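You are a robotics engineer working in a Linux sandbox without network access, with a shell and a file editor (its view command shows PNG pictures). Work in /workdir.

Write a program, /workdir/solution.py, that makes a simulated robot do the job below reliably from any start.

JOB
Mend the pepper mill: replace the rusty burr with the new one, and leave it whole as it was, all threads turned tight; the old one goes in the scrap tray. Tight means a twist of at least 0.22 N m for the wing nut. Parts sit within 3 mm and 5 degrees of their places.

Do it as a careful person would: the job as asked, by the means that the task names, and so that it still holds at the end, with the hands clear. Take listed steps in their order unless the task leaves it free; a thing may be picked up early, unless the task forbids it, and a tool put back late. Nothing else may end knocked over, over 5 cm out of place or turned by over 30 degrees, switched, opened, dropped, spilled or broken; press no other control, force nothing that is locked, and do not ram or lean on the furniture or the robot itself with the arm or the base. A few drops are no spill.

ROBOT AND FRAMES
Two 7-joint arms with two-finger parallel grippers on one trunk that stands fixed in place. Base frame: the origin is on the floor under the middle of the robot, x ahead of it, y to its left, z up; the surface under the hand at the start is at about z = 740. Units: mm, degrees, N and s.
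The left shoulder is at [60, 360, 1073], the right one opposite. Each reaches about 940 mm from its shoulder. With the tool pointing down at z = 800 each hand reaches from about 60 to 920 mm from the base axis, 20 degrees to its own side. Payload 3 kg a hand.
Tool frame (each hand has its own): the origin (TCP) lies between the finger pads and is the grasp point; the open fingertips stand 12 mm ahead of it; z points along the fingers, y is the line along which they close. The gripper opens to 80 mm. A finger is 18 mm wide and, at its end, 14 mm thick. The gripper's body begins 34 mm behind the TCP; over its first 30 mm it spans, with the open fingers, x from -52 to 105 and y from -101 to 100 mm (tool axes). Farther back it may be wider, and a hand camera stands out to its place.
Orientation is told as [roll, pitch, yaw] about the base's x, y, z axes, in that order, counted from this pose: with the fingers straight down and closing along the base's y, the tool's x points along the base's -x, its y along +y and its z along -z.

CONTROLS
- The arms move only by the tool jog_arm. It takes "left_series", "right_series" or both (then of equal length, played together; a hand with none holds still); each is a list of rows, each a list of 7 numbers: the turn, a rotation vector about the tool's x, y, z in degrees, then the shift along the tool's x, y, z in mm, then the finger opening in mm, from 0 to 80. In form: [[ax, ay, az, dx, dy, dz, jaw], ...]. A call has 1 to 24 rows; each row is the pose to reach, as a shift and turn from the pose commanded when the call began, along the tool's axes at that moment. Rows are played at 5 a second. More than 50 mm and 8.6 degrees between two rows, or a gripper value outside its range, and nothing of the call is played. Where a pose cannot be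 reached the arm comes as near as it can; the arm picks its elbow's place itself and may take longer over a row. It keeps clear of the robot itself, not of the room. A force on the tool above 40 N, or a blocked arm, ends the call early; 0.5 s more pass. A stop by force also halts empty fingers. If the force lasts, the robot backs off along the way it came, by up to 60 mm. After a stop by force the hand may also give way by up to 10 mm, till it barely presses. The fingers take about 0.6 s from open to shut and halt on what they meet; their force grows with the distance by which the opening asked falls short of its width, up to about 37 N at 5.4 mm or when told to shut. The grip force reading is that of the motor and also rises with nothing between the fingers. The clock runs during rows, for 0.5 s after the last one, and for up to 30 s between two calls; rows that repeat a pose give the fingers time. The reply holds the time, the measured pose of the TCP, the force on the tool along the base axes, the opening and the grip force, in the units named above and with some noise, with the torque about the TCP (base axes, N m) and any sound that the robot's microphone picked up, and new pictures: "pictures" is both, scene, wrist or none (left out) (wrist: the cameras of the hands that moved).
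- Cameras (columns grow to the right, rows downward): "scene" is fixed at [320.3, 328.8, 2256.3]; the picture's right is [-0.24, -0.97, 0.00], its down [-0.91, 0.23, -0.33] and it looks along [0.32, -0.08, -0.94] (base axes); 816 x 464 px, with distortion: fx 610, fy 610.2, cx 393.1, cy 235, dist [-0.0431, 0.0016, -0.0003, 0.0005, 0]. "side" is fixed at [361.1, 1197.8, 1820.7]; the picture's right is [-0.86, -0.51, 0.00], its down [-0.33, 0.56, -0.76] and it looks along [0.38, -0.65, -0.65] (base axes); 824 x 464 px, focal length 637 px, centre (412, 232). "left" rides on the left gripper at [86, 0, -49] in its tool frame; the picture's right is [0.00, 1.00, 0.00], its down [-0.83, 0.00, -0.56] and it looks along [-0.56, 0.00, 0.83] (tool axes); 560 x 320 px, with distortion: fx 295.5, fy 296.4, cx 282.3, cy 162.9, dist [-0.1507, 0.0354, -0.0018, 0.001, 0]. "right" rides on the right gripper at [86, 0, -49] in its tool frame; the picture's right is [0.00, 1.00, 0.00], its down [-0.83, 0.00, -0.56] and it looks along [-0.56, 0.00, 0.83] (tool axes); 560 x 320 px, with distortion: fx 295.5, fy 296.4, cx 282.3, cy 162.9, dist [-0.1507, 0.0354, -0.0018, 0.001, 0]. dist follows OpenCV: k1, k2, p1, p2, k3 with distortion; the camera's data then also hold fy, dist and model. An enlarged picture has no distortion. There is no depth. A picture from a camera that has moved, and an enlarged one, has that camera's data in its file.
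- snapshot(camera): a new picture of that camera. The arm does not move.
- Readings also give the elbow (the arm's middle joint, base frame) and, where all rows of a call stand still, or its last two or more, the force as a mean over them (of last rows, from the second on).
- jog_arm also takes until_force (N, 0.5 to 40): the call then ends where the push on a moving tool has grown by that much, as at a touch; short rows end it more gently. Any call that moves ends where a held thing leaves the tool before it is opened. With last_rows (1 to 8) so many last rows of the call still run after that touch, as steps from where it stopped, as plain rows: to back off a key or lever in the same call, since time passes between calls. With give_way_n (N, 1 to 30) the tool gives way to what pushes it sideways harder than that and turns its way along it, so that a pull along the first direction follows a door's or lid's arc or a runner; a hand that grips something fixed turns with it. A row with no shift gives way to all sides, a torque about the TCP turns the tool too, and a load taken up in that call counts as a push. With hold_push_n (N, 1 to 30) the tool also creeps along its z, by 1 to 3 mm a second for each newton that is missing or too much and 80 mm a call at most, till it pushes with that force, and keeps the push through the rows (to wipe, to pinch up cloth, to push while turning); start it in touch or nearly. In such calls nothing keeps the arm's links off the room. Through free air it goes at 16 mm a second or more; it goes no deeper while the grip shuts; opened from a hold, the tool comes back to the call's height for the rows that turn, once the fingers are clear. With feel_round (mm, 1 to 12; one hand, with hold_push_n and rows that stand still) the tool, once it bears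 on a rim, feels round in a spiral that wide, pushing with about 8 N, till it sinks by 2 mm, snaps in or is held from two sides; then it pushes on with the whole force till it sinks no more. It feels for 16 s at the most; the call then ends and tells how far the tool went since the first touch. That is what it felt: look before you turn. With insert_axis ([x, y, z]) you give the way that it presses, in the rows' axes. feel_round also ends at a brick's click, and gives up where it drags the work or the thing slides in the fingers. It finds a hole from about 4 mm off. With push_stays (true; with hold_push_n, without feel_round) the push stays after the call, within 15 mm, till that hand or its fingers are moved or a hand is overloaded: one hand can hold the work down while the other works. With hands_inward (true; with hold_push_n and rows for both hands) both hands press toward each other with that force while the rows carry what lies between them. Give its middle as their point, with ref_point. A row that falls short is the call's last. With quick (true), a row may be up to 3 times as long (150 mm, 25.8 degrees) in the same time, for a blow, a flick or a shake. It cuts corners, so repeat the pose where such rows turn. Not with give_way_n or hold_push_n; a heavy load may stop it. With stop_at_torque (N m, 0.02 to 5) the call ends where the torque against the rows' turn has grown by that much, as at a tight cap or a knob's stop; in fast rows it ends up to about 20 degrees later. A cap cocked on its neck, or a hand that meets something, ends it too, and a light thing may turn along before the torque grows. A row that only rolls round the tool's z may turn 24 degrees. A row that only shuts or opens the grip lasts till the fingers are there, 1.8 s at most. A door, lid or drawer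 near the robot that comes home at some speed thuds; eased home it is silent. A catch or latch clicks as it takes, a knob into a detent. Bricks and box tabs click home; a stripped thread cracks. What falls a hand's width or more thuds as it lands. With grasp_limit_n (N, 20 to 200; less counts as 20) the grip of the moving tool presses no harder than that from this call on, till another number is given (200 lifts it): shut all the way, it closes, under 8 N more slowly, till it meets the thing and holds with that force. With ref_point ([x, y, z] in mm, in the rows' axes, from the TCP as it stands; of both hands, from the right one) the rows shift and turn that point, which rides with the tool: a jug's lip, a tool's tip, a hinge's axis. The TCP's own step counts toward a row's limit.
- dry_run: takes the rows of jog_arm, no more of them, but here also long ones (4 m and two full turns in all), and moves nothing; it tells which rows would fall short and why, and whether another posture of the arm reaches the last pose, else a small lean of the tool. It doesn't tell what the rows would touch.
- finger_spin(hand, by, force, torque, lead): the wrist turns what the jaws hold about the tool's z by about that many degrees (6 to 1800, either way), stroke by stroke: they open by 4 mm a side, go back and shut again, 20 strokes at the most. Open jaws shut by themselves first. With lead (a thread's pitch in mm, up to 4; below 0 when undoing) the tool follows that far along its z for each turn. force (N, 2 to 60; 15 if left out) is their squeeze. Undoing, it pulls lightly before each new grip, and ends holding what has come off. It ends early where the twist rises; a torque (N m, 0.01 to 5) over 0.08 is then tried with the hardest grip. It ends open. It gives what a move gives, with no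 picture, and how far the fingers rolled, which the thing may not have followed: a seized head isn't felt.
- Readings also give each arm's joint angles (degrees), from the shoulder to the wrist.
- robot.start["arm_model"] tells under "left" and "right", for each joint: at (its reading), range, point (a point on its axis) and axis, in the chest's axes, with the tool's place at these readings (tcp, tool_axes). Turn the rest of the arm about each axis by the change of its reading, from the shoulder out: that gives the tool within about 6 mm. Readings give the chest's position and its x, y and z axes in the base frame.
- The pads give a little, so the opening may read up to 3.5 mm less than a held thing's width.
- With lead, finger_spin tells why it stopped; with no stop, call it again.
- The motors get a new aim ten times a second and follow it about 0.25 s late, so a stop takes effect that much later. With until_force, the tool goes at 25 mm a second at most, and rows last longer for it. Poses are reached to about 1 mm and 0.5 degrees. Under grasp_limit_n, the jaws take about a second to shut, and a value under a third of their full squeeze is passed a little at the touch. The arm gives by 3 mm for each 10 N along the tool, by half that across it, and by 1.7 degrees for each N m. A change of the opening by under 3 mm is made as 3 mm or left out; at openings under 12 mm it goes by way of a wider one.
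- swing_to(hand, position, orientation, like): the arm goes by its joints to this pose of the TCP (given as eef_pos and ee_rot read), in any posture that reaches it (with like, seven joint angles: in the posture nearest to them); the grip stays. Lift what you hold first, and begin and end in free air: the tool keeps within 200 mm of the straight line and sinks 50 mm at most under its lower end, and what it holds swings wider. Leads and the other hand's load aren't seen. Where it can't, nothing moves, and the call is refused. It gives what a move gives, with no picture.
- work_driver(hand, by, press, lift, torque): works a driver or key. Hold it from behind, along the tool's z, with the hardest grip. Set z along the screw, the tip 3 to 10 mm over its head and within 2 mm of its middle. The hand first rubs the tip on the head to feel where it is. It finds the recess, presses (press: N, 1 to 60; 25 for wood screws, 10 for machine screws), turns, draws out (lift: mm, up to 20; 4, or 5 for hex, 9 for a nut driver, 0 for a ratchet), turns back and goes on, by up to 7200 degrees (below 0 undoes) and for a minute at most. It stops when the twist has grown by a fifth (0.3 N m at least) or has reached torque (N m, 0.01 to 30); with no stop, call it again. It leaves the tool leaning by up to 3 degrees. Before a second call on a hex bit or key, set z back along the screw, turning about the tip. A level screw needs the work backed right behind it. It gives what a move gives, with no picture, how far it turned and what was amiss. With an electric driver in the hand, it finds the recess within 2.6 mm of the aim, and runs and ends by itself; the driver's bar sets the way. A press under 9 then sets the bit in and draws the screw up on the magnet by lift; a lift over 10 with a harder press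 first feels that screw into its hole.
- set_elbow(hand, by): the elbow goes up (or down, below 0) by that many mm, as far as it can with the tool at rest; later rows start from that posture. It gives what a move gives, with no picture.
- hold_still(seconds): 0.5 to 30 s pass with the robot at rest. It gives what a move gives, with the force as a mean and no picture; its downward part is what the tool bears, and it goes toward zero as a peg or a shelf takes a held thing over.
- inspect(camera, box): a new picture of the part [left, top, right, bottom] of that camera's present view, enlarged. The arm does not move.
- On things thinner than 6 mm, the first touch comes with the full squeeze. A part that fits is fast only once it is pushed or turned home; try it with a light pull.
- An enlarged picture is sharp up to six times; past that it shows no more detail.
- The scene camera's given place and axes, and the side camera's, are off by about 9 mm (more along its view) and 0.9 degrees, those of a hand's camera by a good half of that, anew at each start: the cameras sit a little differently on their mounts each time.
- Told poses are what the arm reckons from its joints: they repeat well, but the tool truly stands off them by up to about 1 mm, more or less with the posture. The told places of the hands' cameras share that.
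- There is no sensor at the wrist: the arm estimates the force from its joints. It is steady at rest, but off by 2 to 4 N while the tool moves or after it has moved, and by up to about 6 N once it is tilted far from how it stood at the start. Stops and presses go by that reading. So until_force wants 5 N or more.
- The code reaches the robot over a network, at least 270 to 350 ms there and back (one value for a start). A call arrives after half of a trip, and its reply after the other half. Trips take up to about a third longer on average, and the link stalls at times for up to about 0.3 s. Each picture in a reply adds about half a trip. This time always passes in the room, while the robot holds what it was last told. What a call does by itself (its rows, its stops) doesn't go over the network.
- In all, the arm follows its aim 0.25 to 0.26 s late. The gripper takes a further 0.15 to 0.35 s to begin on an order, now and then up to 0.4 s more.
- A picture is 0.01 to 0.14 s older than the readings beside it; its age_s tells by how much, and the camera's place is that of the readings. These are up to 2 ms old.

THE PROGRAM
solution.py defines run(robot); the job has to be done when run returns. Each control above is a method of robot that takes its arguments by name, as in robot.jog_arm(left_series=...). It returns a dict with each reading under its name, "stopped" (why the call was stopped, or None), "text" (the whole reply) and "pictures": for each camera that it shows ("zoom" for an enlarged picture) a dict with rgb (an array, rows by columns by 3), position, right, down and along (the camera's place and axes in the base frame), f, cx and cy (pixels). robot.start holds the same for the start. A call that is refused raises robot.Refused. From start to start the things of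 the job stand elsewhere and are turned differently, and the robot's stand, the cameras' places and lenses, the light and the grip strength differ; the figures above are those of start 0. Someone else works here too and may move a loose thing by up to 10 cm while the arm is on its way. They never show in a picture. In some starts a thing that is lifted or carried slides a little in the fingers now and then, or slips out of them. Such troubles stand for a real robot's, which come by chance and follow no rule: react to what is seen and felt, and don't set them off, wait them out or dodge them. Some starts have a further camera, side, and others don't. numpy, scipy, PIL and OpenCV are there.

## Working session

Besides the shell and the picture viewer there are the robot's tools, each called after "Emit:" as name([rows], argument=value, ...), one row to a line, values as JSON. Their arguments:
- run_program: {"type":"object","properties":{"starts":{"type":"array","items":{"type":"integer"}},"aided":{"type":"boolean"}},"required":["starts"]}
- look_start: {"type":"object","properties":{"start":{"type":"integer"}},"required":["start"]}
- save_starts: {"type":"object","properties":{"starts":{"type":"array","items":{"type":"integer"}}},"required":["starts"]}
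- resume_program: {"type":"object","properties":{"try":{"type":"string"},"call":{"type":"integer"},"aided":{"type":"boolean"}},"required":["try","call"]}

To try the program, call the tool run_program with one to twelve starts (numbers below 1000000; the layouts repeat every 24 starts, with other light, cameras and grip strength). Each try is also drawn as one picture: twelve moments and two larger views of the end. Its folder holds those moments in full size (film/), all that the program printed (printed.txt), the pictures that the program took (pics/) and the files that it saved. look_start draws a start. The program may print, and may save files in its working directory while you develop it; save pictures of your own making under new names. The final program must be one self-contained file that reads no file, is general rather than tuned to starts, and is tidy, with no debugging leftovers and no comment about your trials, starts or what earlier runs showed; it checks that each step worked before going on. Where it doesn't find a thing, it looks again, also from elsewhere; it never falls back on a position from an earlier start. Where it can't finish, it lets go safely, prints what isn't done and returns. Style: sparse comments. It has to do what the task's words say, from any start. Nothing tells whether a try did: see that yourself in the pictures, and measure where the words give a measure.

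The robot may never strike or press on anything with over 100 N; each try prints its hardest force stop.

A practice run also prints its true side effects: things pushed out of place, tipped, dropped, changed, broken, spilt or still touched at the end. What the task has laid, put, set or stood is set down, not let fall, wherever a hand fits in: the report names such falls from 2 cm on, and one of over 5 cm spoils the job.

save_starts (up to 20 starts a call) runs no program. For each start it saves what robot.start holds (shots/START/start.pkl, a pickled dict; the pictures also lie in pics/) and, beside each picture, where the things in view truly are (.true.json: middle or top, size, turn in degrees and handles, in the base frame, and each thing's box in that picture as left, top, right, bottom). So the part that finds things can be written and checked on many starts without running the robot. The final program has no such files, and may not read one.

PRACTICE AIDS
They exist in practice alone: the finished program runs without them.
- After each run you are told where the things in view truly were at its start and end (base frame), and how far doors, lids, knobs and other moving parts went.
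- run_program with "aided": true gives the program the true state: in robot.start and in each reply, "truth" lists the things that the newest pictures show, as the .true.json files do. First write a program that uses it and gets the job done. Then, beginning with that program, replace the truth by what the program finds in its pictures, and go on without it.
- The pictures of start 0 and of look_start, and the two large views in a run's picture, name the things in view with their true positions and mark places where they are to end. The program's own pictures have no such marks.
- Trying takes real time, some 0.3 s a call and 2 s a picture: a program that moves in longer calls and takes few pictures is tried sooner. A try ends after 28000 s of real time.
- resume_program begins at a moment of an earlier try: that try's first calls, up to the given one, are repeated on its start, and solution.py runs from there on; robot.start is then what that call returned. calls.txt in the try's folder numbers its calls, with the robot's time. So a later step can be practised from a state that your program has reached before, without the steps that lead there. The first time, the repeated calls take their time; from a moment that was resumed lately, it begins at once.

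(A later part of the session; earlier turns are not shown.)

```bash
cd /workdir && grep -v "undo \| do \|twist" runs/032_start0/log.txt | cut -c1-230
```

```text
   0    0.0 ===== 0 find the mill, the tray and the new burr
   3    5.2       truth burr (716.0, -80.0, 813.0) -107.00 0 (745.0, 881.0)
   3    5.2       truth green hopper (800.0, 120.0, 840.0) -90.00 0 (808.0, 872.0)
   3    5.2       truth red bridge (800.0, 120.0, 883.0) -90.00 0 (872.0, 894.0)
   3    5.2       truth crank (833.0, 101.0, 927.0) -30.00 3 (908.0, 947.0)
   3    5.2       truth wing nut (800.0, 180.0, 892.0) -90.00 0 (882.0, 903.0)
   3    5.2       truth wing nut (800.0, 60.0, 892.0) -90.00 0 (882.0, 903.0)
   3    5.2       truth rusty burr (800.0, 120.0, 861.0) -90.00 0 (793.0, 929.0)
   5   10.5       truth spindle block (716.0, -80.0, 750.0) -107.00 0 (740.0, 760.0)
   5   10.5       truth spindle block (950.0, -60.0, 750.0) -90.00 0 (740.0, 760.0)
   8   15.1       truth scrap tray (820.0, -195.0, 754.0) -90.00 0 (740.0, 768.0)
  19   41.7 mill [799.7 119.5 740.5 | 0.0 0.0 90.0] 0.73
  19   41.7 first crank [799.5 119.6 912.9 | 0.3 2.9 -30.0] 0.93
  19   41.7 first wing nut [799.8 179.5 882.3 | 0.0 -0.6 -90.0] 0.74
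  19   41.7 first wing nut [799.6 59.5 882.1 | -0.4 0.6 -89.6] 0.72
  27   63.4 right camera [-3.9 -3.8 -5.0 | 0.1 -0.2 -0.1] 0.64
  30   69.4 tray [820.7 -194.8 740.0 | 0.0 0.0 0.3] 0.77 0.89
  35   82.5 block [950.2 -60.5 740.0 | 0.0 0.0 88.9] 0.92 0.74 0.71
  35   82.5 block [716.4 -79.9 740.0 | 0.0 0.0 73.6] 0.81 0.59 0.03
  35   82.5 ===== 1 take off the crank
  38   88.8 place for crank [676.0 532.6 740.5 | 0.0 0.0 26.3]
  38   88.8 grip crank [799.7 119.5 911.5 | 0.0 0.0 -30.0] 11.83
  42   99.2 sighted crank [798.4 120.5 911.5 | 0.0 0.0 -30.4] 0.90 [799.7 119.5 911.5 | 0.0 0.0 -30.0]
  48  109.1 clasp crank 23.70 T[798.7 120.6 925.1 | 0.3 -0.3 149.5] T[798.4 120.5 925.0 | 0.0 0.0 149.6]
  52  116.9       truth crank (712.0, 551.0, 796.0) 27.00 3 (776.0, 815.0)
  52  116.9       truth rusty burr (799.0, 120.0, 861.0) -90.00 0 (793.0, 929.0)
  52  116.9 hold crank T[1.1 0.2 11.9 | 0.1 2.8 179.5] 1.00 [1.1 -0.2 -11.9 | -0.1 2.8 0.5] [0.0 0.0 -13.5 | 0.0 0.0 0.0]
  55  122.8 set down crank 0.66
  58  127.5 ===== 2 take off the first wing nut
  62  137.2       truth crank (711.0, 550.0, 757.0) 26.00 0 (740.0, 774.0)
  62  137.2 place for wing nut [609.7 459.5 740.5 | 0.0 0.0 20.2]
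  62  137.2 grip wing nut [799.8 179.5 882.5 | 0.0 0.0 -90.0] 10.19
  65  143.1 sighted wing nut [799.5 179.8 882.5 | 0.0 0.0 -90.1] 0.71 [799.8 179.5 882.5 | 0.0 0.0 -90.0]
  71  154.8 clasp wing nut 15.50 T[799.9 180.0 897.9 | 0.1 -0.2 -90.1] T[799.5 179.8 898.5 | 0.0 0.0 -90.1]
 101  248.4       truth wing nut (609.0, 460.0, 791.0) 21.00 0 (780.0, 801.0)
 101  248.4 hold wing nut T[0.3 -0.1 13.2 | 0.1 0.7 0.2] 0.97 [0.4 0.1 -13.2 | -0.1 0.8 179.8] [0.0 -0.0 -13.6 | 0.0 0.1 180.0]
 104  254.2 set down wing nut 0.45
 107  258.5 ===== 3 take off the second wing nut
 110  263.5       truth wing nut (611.0, 460.0, 750.0) 22.00 0 (740.0, 761.0)
 110  263.5 place for wing nut [619.7 369.5 740.5 | 0.0 0.0 11.0]
 110  263.5 grip wing nut [799.7 59.5 882.5 | 0.0 0.0 -89.6] 10.13
 113  269.6 sighted wing nut [799.9 59.8 882.5 | 0.0 0.0 -89.7] 0.60 [799.7 59.5 882.5 | 0.0 0.0 -89.6]
 119  279.9 clasp wing nut 15.50 T[799.8 59.7 898.4 | -0.1 0.0 -89.7] T[799.9 59.8 898.5 | 0.0 0.0 -89.7]
 149  373.3       truth wing nut (620.0, 369.0, 790.0) 10.00 0 (780.0, 801.0)
 149  373.3 hold wing nut T[-0.1 -0.3 13.6 | 0.6 -0.2 0.2] 0.89 [-0.0 0.3 -13.6 | -0.6 -0.1 179.8] [0.0 0.0 -13.6 | 0.0 0.1 180.0]
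 152  379.1 set down wing nut 0.09
 155  383.4 ===== 4 take off the bridge
 158  388.2       truth wing nut (620.0, 370.0, 750.0) 11.00 0 (740.0, 761.0)
 158  388.2 place for bridge [729.7 359.5 740.5 | 0.0 0.0 -80.1]
 158  388.2 grip bridge [799.7 119.5 872.5 | 0.0 0.0 -90.0] 2.00
 161  394.1 sighted bridge [799.7 119.6 872.5 | 0.0 0.0 -90.1] 0.86 [799.7 119.5 872.5 | 0.0 0.0 -90.0]
 167  404.4 clasp bridge 23.70 T[799.9 119.2 897.4 | -0.1 0.0 -90.1] T[799.7 119.6 897.5 | 0.0 0.0 -90.1]
 172  414.7       truth red bridge (730.0, 361.0, 791.0) -80.00 0 (780.0, 802.0)
 172  414.7       truth rusty burr (800.0, 120.0, 861.0) -90.00 0 (793.0, 929.0)
 172  414.7 hold bridge T[0.6 -0.1 24.4 | 0.1 0.3 -0.1] 0.97 [0.5 0.1 -24.4 | -0.1 0.2 -179.9] [-0.0 0.0 -25.0 | 0.0 -0.1 180.0]
 173  416.2 STOP stopped in row 1 (left hand): the held thing left the tool; the commanded pose is now the measured one
 174  417.8 SLIPPED bridge [730.2 359.6 759.9 | 0.2 0.1 -80.3]
 178  426.2       truth red bridge (729.0, 359.0, 751.0) -80.00 0 (740.0, 762.0)
 184  439.0 examine bridge [728.4 358.0 740.4 | -4.5 -0.2 -80.5] 0.83 0.99 [723.8 358.7 761. ] 4.54 739.20
 184  439.0 grip bridge [728.4 358.0 740.5 | 0.0 0.0 -80.5] 30.00
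 187  445.9 sighted bridge [728.9 358.1 740.5 | 0.0 0.0 -80.4] 0.98 [728.4 358.0 740.5 | 0.0 0.0 -80.5]
 193  456.3 clasp bridge 23.70 T[728.9 358.3 765.8 | -0.3 -0.1 -80.3] T[728.9 358.1 765.5 | 0.0 0.0 -80.4]
 195  459.3 STOP stopped in row 3 (left hand): the held thing left the tool; the commanded pose is now the measured one
 196  461.0 SLIPPED bridge [729.5 358.1 848.6 | 0.1 -0.1 -80.3]
 200  468.9       truth red bridge (704.0, 356.0, 751.0) -81.00 0 (740.0, 762.0)
 206  481.8 examine bridge [703.7 355.4 740.3 | -3.9 -0.1 -81.3] 0.83 0.99 [699.4 356.3 761.4] 3.89 739.33
 206  481.8 grip bridge [703.7 355.4 740.5 | 0.0 0.0 -81.3] 18.53
 209  488.9 sighted bridge [704.2 355.5 740.5 | 0.0 0.0 -81.3] 0.95 [703.7 355.4 740.5 | 0.0 0.0 -81.3]
 215  498.7 clasp bridge 23.70 T[703.4 355.7 766.2 | 0.1 -0.1 -81.0] T[704.2 355.5 765.5 | 0.0 0.0 -81.3]
 219  506.7       truth red bridge (656.0, 359.0, 1064.0) 0.00 15 (1034.0, 1093.0)
 219  506.7 place for bridge [609.7 199.5 740.5 | 0.0 0.0 -96.3]
 222  513.6       truth red bridge (610.0, 199.0, 790.0) -97.00 0 (779.0, 801.0)
 222  513.6 hold bridge T[-0.0 0.0 24.8 | -0.1 0.3 0.3] 0.99 [-0.0 -0.1 -24.8 | 0.3 0.3 179.7] [0.0 -0.1 -25.0 | 0.2 0.0 180.0]
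 225  519.3 set down bridge 1.12
 228  523.6 ===== 5 take off the hopper
 231  529.8       truth red bridge (610.0, 200.0, 751.0) -96.00 0 (740.0, 762.0)
 231  529.8 place for hopper [719.7 299.5 740.5 | -0.0 0.0 -77.3]
 231  529.8 grip hopper [799.7 119.5 808.5 | 0.0 0.0 -90.0] 5.35
 234  536.2 sighted hopper [800.5 119.5 808.5 | 0.0 0.0 -90.0] 0.81 [799.7 119.5 808.5 | 0.0 0.0 -90.0]
 240  546.2 clasp hopper 4.40 T[756.6 121.6 876.5 | -0.6 -45.1 -89.7] T[756.5 121.5 877.0 | 0.0 -45.0 -90.0]
 245  557.9       truth green hopper (719.0, 300.0, 812.0) -79.00 1 (779.0, 845.0)
 245  557.9 hold hopper T[46.1 43.5 49.5 | -0.6 43.8 -1.5] 0.66 [-2.4 -43.4 -67.6 | -0.4 -1.1 -179.0] [-1.9 -43.9 -68.6 | -0.1 0.1 179.9]
 248  563.7 set down hopper 1.38
 251  567.9 ===== 6 lay the rusty burr in the tray
 251  567.9 grip rusty burr [799.7 119.5 793.5 | 0.0 0.0 5.0] 13.12
 256  582.0       truth green hopper (720.0, 299.0, 772.0) -80.00 0 (740.0, 804.0)
 256  582.0 sighted rusty burr [799.8 120.1 793.5 | 0.0 0.0 5.0] 0.92 [799.7 119.5 793.5 | 0.0 0.0 5.0]
 259  588.1 clasp rusty burr 11.50 T[797.2 119.9 858.4 | -0.2 -60.1 5.1] T[797.2 119.9 858.0 | -0.0 -60.0 5.0]
 265  602.1       truth rusty burr (762.0, -196.0, 931.0) 90.00 93 (907.0, 954.0)
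 265  602.1 tray again [819.3 -195.0 740.0 | 0.0 0.0 0.4] 0.83
 269  611.2 tray touch -3.20
 273  616.8       truth rusty burr (821.0, -185.0, 756.0) 91.00 97 (722.0, 791.0)
 273  616.8 sighted rusty burr T[887.7 -194.4 760.7 | -1.5 -86.9 -178.0] 0.00 T[887.7 -194.4 760.7 | -1.5 -86.9 -178.0]
 283  641.5 examine rusty burr T[888.0 -178.4 764.7 | -81.9 -30.6 -88.6] 0.70 0.89 [ 834.7 -183.7  758.9] 96.97 742.96
 283  641.5 ===== 7 put in the new burr
 283  641.5 grip new burr [716.4 -79.9 745.0 | 0.0 0.0 -21.4] 30.00
 288  658.1 sighted block [716.2 -80.6 740.0 | 0.0 0.0 73.3] 0.89
 294  668.1 clasp new burr 11.80 T[716.3 -80.2 849.0 | -0.1 -25.1 -21.5] T[716.2 -80.6 849.0 | -0.0 -25.0 -21.7]
 295  669.8 mount new burr [799.7 119.5 793.5 | 0.0 0.0 -10.0] 12.86
 299  676.6       truth burr (800.0, 120.0, 894.0) -95.00 0 (826.0, 963.0)
 299  676.6 hold new burr T[43.4 -0.2 93.1 | -0.0 25.0 0.0] 0.81 [0.0 -0.1 -102.8 | 0.2 -0.0 -179.9] [0.0 -0.3 -104.0 | 0.2 -0.0 -179.9]
 304  686.0 insert new burr 0.86 [0. 0. 0.] 0
 308  692.1       truth burr (799.0, 120.0, 861.0) -95.00 0 (793.0, 929.0)
 308  692.1 seated new burr [799.8 119.5 793.4 | -0.1 0.0 -10.3] 0.75 [0.1 0.1 -0.1 | -0.1 0.0 -0.3]
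 308  692.1 ===== 8 put on the hopper
 308  692.1 grip hopper [719.9 299.5 740.5 | 0.0 0.0 -77.2] 18.73
 312  699.9 sighted hopper [721.3 297.6 740.5 | 0.0 0.0 -77.2] 0.48 [719.9 299.5 740.5 | 0.0 0.0 -77.2]
 318  710.5 clasp hopper 4.10 T[678.6 289.5 809.0 | -0.4 -45.1 -77.0] T[678.0 289.8 809.0 | 0.0 -45.0 -77.2]
 319  712.2 mount hopper [799.7 119.5 808.5 | 0.0 0.0 -90.0] 5.35
 322  717.4       truth green hopper (799.0, 120.0, 973.0) -95.00 2 (939.0, 1006.0)
 322  717.4 hold hopper T[47.0 41.9 50.2 | 0.8 44.2 -1.1] 0.82 [-2.1 -41.9 -68.7 | -1.6 -0.7 -179.2] [-1.9 -44.0 -68.5 | 0.0 0.1 180.0]
 328  731.4 insert hopper 1.36 [0. 0. 0.] 0
 332  737.0       truth green hopper (800.0, 119.0, 840.0) -96.00 0 (808.0, 872.0)
 332  737.0 seated hopper [799.8 119.7 809.2 | 0.1 0.7 -89.7] 0.76 [-0.2 0.1 0.7 | 0.1 0.7 0.4]
 332  737.0 ===== 9 put on the bridge
 332  737.0 grip bridge [609.9 199.7 740.5 | 0.0 0.0 -96.1] 27.30
 336  744.0       truth red bridge (592.0, 148.0, 751.0) -97.00 0 (740.0, 762.0)
 336  744.0 sighted bridge [609.9 199.7 740.5 | 0.0 0.0 -96.1] 0.00 [609.9 199.7 740.5 | 0.0 0.0 -96.1]
 345  763.8 examine bridge [591.2 147.3 740.6 | 1.7 0.1 82.8] 0.83 0.99 [587.9 151.7 761. ] 1.68 740.15
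 345  763.8 grip bridge [591.2 147.3 740.5 | 0.0 0.0 -97.2] 30.00
 348  771.0 sighted bridge [591.5 147.4 740.5 | 0.0 0.0 -97.2] 0.96 [591.2 147.3 740.5 | 0.0 0.0 -97.2]
 354  781.4 clasp bridge 23.70 T[591.8 147.5 765.3 | 0.0 0.1 -97.3] T[591.5 147.4 765.5 | 0.0 0.0 -97.2]
 355  783.2 mount bridge [799.7 119.5 872.5 | 0.0 0.0 -90.0] 2.00
 358  788.5       truth red bridge (800.0, 120.0, 952.0) -90.00 0 (940.0, 963.0)
 358  788.5 hold bridge T[0.1 -0.0 24.1 | 0.0 -0.3 -0.0] 0.97 [0.1 0.1 -24.1 | -0.1 -0.4 -180.0] [-0.0 0.0 -25.0 | -0.1 -0.1 180.0]
 363  798.3 insert bridge 0.95 [0. 0. 0.] 0
 367  803.8       truth burr (800.0, 120.0, 861.0) -95.00 0 (793.0, 929.0)
 367  803.8       truth red bridge (800.0, 120.0, 883.0) -90.00 0 (872.0, 894.0)
 367  803.8 seated bridge [799.6 119.3 873.6 | 0.3 0.2 -89.9] 0.93 [0.2 -0.1 1.2 | 0.3 0.2 0.2]
 367  803.8 ===== 10 screw on the first wing nut
 367  803.8 grip wing nut [619.8 369.8 740.5 | 0.0 0.0 11.1] 26.70
 371  811.8 sighted wing nut [619.9 369.1 740.5 | 0.0 0.0 10.4] 0.90 [619.8 369.8 740.5 | 0.0 0.0 11.1]
 376  820.7 clasp wing nut 16.30 T[619.7 369.2 753.6 | -0.1 0.0 10.5] T[619.9 369.1 753.8 | 0.0 0.0 10.4]
 381  829.6       truth wing nut (800.0, 61.0, 916.0) 78.00 1 (905.0, 927.0)
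 381  829.6 hold wing nut T[-0.1 -0.1 12.7 | 0.1 -0.1 0.0] 0.69 [-0.2 0.0 -12.7 | 0.2 -0.4 180.0] [-0.1 -0.1 -13.3 | 0.3 -0.3 180.0]
 386  837.5 insert wing nut 7.82 [0. 0. 0.] 0
 435  983.8 tight 0.63 -0.06
 439  989.3       truth green hopper (800.0, 119.0, 840.0) -96.00 1 (807.0, 874.0)
 439  989.3       truth red bridge (801.0, 119.0, 883.0) -90.00 1 (871.0, 896.0)
 439  989.3       truth wing nut (611.0, 460.0, 750.0) 22.00 0 (740.0, 761.0)
 439  989.3       truth wing nut (800.0, 60.0, 892.0) -165.00 0 (881.0, 902.0)
 439  989.3 seated wing nut [799.7 59.4 882.4 | 0.1 1.3 14.4] 0.74 [0.0 -0.1 -0.1 | 0.1 1.3 0.0]
 439  989.3 ===== 11 screw on the second wing nut
 439  989.3 grip wing nut [610.3 459.5 740.5 | 0.0 0.0 20.4] 30.00
 443  997.0 sighted wing nut [610.6 459.0 740.5 | 0.0 0.0 22.6] 0.95 [610.3 459.5 740.5 | 0.0 0.0 20.4]
 449 1006.9 clasp wing nut 16.30 T[610.3 459.4 753.6 | 0.0 -0.2 22.5] T[610.6 459.0 753.8 | 0.0 0.0 22.6]
 454 1015.6       truth wing nut (800.0, 180.0, 916.0) 85.00 0 (906.0, 927.0)
 454 1015.6 hold wing nut T[-0.0 0.2 12.8 | -0.3 0.2 0.0] 0.94 [-0.0 -0.2 -12.8 | 0.4 0.2 180.0] [0.0 -0.0 -13.3 | 0.1 0.0 180.0]
 459 1023.6 insert wing nut 8.13 [0. 0. 0.] 0
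 498 1129.6 tight 0.32 0.00
 509 1151.3 tight 0.74 0.06
 513 1156.7       truth green hopper (800.0, 119.0, 840.0) -96.00 0 (808.0, 872.0)
 513 1156.7       truth red bridge (801.0, 119.0, 883.0) -90.00 0 (871.0, 895.0)
 513 1156.7       truth wing nut (800.0, 180.0, 893.0) -175.00 0 (882.0, 903.0)
 513 1156.7       truth wing nut (800.0, 60.0, 892.0) -164.00 0 (881.0, 902.0)
 513 1156.7 seated wing nut [799.8 179.3 883.3 | -0.1 -0.3 4.9] 0.86 [-0.0 -0.2 0.8 | -0.1 -0.3 0.0]
 513 1156.7 ===== 12 tighten both wing nuts fully
 521 1173.8 tight 1.02 -0.04
 540 1204.6 tight 0.65 0.09
 545 1215.0 tight 1.03 0.07
 546 1216.4 ===== 13 put on the crank
 546 1216.4 grip crank [676.3 532.6 740.5 | 0.0 0.0 26.2] 30.00
 550 1223.9       truth green hopper (800.0, 119.0, 840.0) -97.00 0 (808.0, 872.0)
 550 1223.9       truth red bridge (801.0, 119.0, 883.0) -90.00 0 (871.0, 894.0)
 550 1223.9       truth wing nut (800.0, 180.0, 893.0) 121.00 0 (882.0, 903.0)
 550 1223.9       truth wing nut (800.0, 60.0, 892.0) -165.00 0 (881.0, 902.0)
 550 1223.9 sighted crank [676.5 532.3 740.5 | 0.0 0.0 26.4] 0.98 [676.3 532.6 740.5 | 0.0 0.0 26.2]
 554 1231.3 clasp crank 23.70 T[676.8 532.2 754.1 | -0.1 0.1 -153.7] T[676.5 532.3 754.0 | 0.0 0.0 -153.6]
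 555 1233.0 mount crank [799.7 119.5 911.5 | 0.0 0.0 -30.0] 16.52
 558 1240.2       truth crank (835.0, 102.0, 963.0) -29.00 0 (946.0, 980.0)
 558 1240.2 hold crank T[0.2 0.1 13.4 | 0.1 -0.1 179.6] 0.87 [0.2 -0.2 -13.4 | -0.5 -0.1 0.4] [-0.0 -0.1 -13.5 | -0.4 0.0 -0.0]
 565 1253.2 insert crank 1.64 [0. 0. 0.] 0
 569 1258.7       truth green hopper (800.0, 119.0, 840.0) -96.00 0 (808.0, 872.0)
 569 1258.7       truth crank (832.0, 97.0, 927.0) -35.00 3 (908.0, 947.0)
 569 1258.7 seated crank [799.8 119.5 912.9 | -0.2 0.1 -30.0] 0.86 [0.0 0.1 1.4 | -0.2 0.1 -0.0]
```

```bash
cd /workdir && grep -v "undo \| do \|twist" runs/032_start2/log.txt | grep "crank\|seated\|tight\|hold\|SLIP\|STOP\|burr" | tail -32 | cut -c1-200; python dev/over.py 032_start0 558 569 550 513
```

```text
 240  538.8 insert new burr 0.85 [0. 0. 0.] 0
 244  544.0       truth burr (801.0, 119.0, 861.0) -80.00 0 (793.0, 929.0)
 244  544.0 seated new burr [799.6 119.3 791.5 | -0.0 0.4 -9.8] 0.83 [0.1 0.0 -1.2 | -0.0 0.4 0.3]
 258  567.5 hold hopper T[46.5 42.7 50.9 | 1.0 44.4 0.3] 0.84 [-2.5 -43.2 -68.6 | -0.4 -0.4 -179.8] [-1.4 -44.5 -68.2 | 0.4 0.2 -179.6]
 267  585.4 seated hopper [799.6 119.6 807.2 | -0.1 0.4 -90.2] 0.90 [-0.4 0.2 -0.6 | -0.1 0.4 -0.2]
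 281  609.0 hold bridge T[0.4 -0.3 24.5 | 0.5 -0.6 0.2] 0.97 [0.4 0.3 -24.5 | -0.5 -0.5 179.8] [0.0 0.0 -25.0 | 0.0 0.1 180.0]
 289  622.9       truth burr (800.0, 119.0, 861.0) -80.00 0 (793.0, 929.0)
 289  622.9 seated bridge [799.4 119.0 871.8 | -0.0 0.0 -90.1] 0.87 [0.2 -0.0 -0.0 | -0.0 0.0 -0.0]
 304  649.7 hold wing nut T[0.0 0.0 12.8 | -0.0 0.9 0.7] 0.62 [0.1 -0.0 -12.8 | -0.1 1.0 179.3] [0.0 0.0 -13.3 | -0.1 0.1 180.0]
 352  790.9 tight 1.20 -0.16
 356  796.4 seated wing nut [799.3 59.4 880.1 | -0.1 0.5 53.4] 0.65 [0.1 0.2 -1.6 | -0.1 0.5 -0.0]
 369  819.3 hold wing nut T[-0.0 0.1 12.7 | -0.2 -0.1 0.0] 0.62 [0.1 -0.1 -12.7 | 0.2 0.2 180.0] [0.1 0.0 -13.3 | 0.0 0.3 180.0]
 419  953.0 tight 1.34 0.04
 423  958.3 seated wing nut [799.4 179.4 880.7 | -0.1 0.9 62.2] 0.84 [0.1 0.2 -1.1 | -0.1 0.9 -0.0]
 423  958.3 ===== 12 tighten both wing nuts fully
 434  977.6 tight 1.27 -0.01
 447  999.6 tight 1.15 -0.05
 448 1001.0 ===== 13 put on the crank
 448 1001.0 grip crank [675.6 532.2 739.8 | 0.0 0.0 26.3] 30.00
 453 1012.4 sighted crank [675.7 532.7 739.8 | 0.0 0.0 26.3] 0.99 [675.6 532.2 739.8 | 0.0 0.0 26.3]
 459 1021.9 clasp crank 23.80 T[675.9 532.8 753.7 | 0.0 0.2 -153.7] T[675.7 532.7 753.3 | 0.0 0.0 -153.7]
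 460 1023.5 mount crank [799.4 119.2 910.8 | 0.0 0.0 -30.0] 16.52
 463 1029.8       truth crank (833.0, 102.0, 962.0) -30.00 0 (945.0, 979.0)
 463 1029.8 hold crank T[-0.2 0.3 14.2 | 0.3 0.4 -179.8] 0.87 [-0.2 -0.4 -14.2 | -0.5 0.4 -0.2] [-0.0 -0.0 -13.5 | -0.2 0.0 0.0]
 469 1038.9       truth burr (800.0, 120.0, 861.0) -81.00 0 (793.0, 929.0)
 469 1038.9       truth crank (833.0, 101.0, 943.0) -30.00 0 (926.0, 960.0)
 469 1038.9 hold crank T[-0.2 0.3 14.0 | 0.3 0.5 -179.9] 0.88 [-0.1 -0.3 -14.0 | -0.2 0.2 -0.1] [-0.1 -0.3 -14.2 | -0.2 0.1 -0.2]
 469 1038.9 insert crank 14.85 [0. 0. 0.] 0
 475 1049.5 insert crank 0.84 [0. 0. 0.] 10
 480 1055.7       truth burr (800.0, 119.0, 861.0) -83.00 0 (793.0, 929.0)
 480 1055.7       truth crank (834.0, 100.0, 929.0) -30.00 1 (911.0, 946.0)
 480 1055.7 seated crank [799.5 119.3 910.9 | -0.3 0.1 -29.5] 0.89 [0.0 0.1 0.1 | -0.3 0.1 0.5]
```

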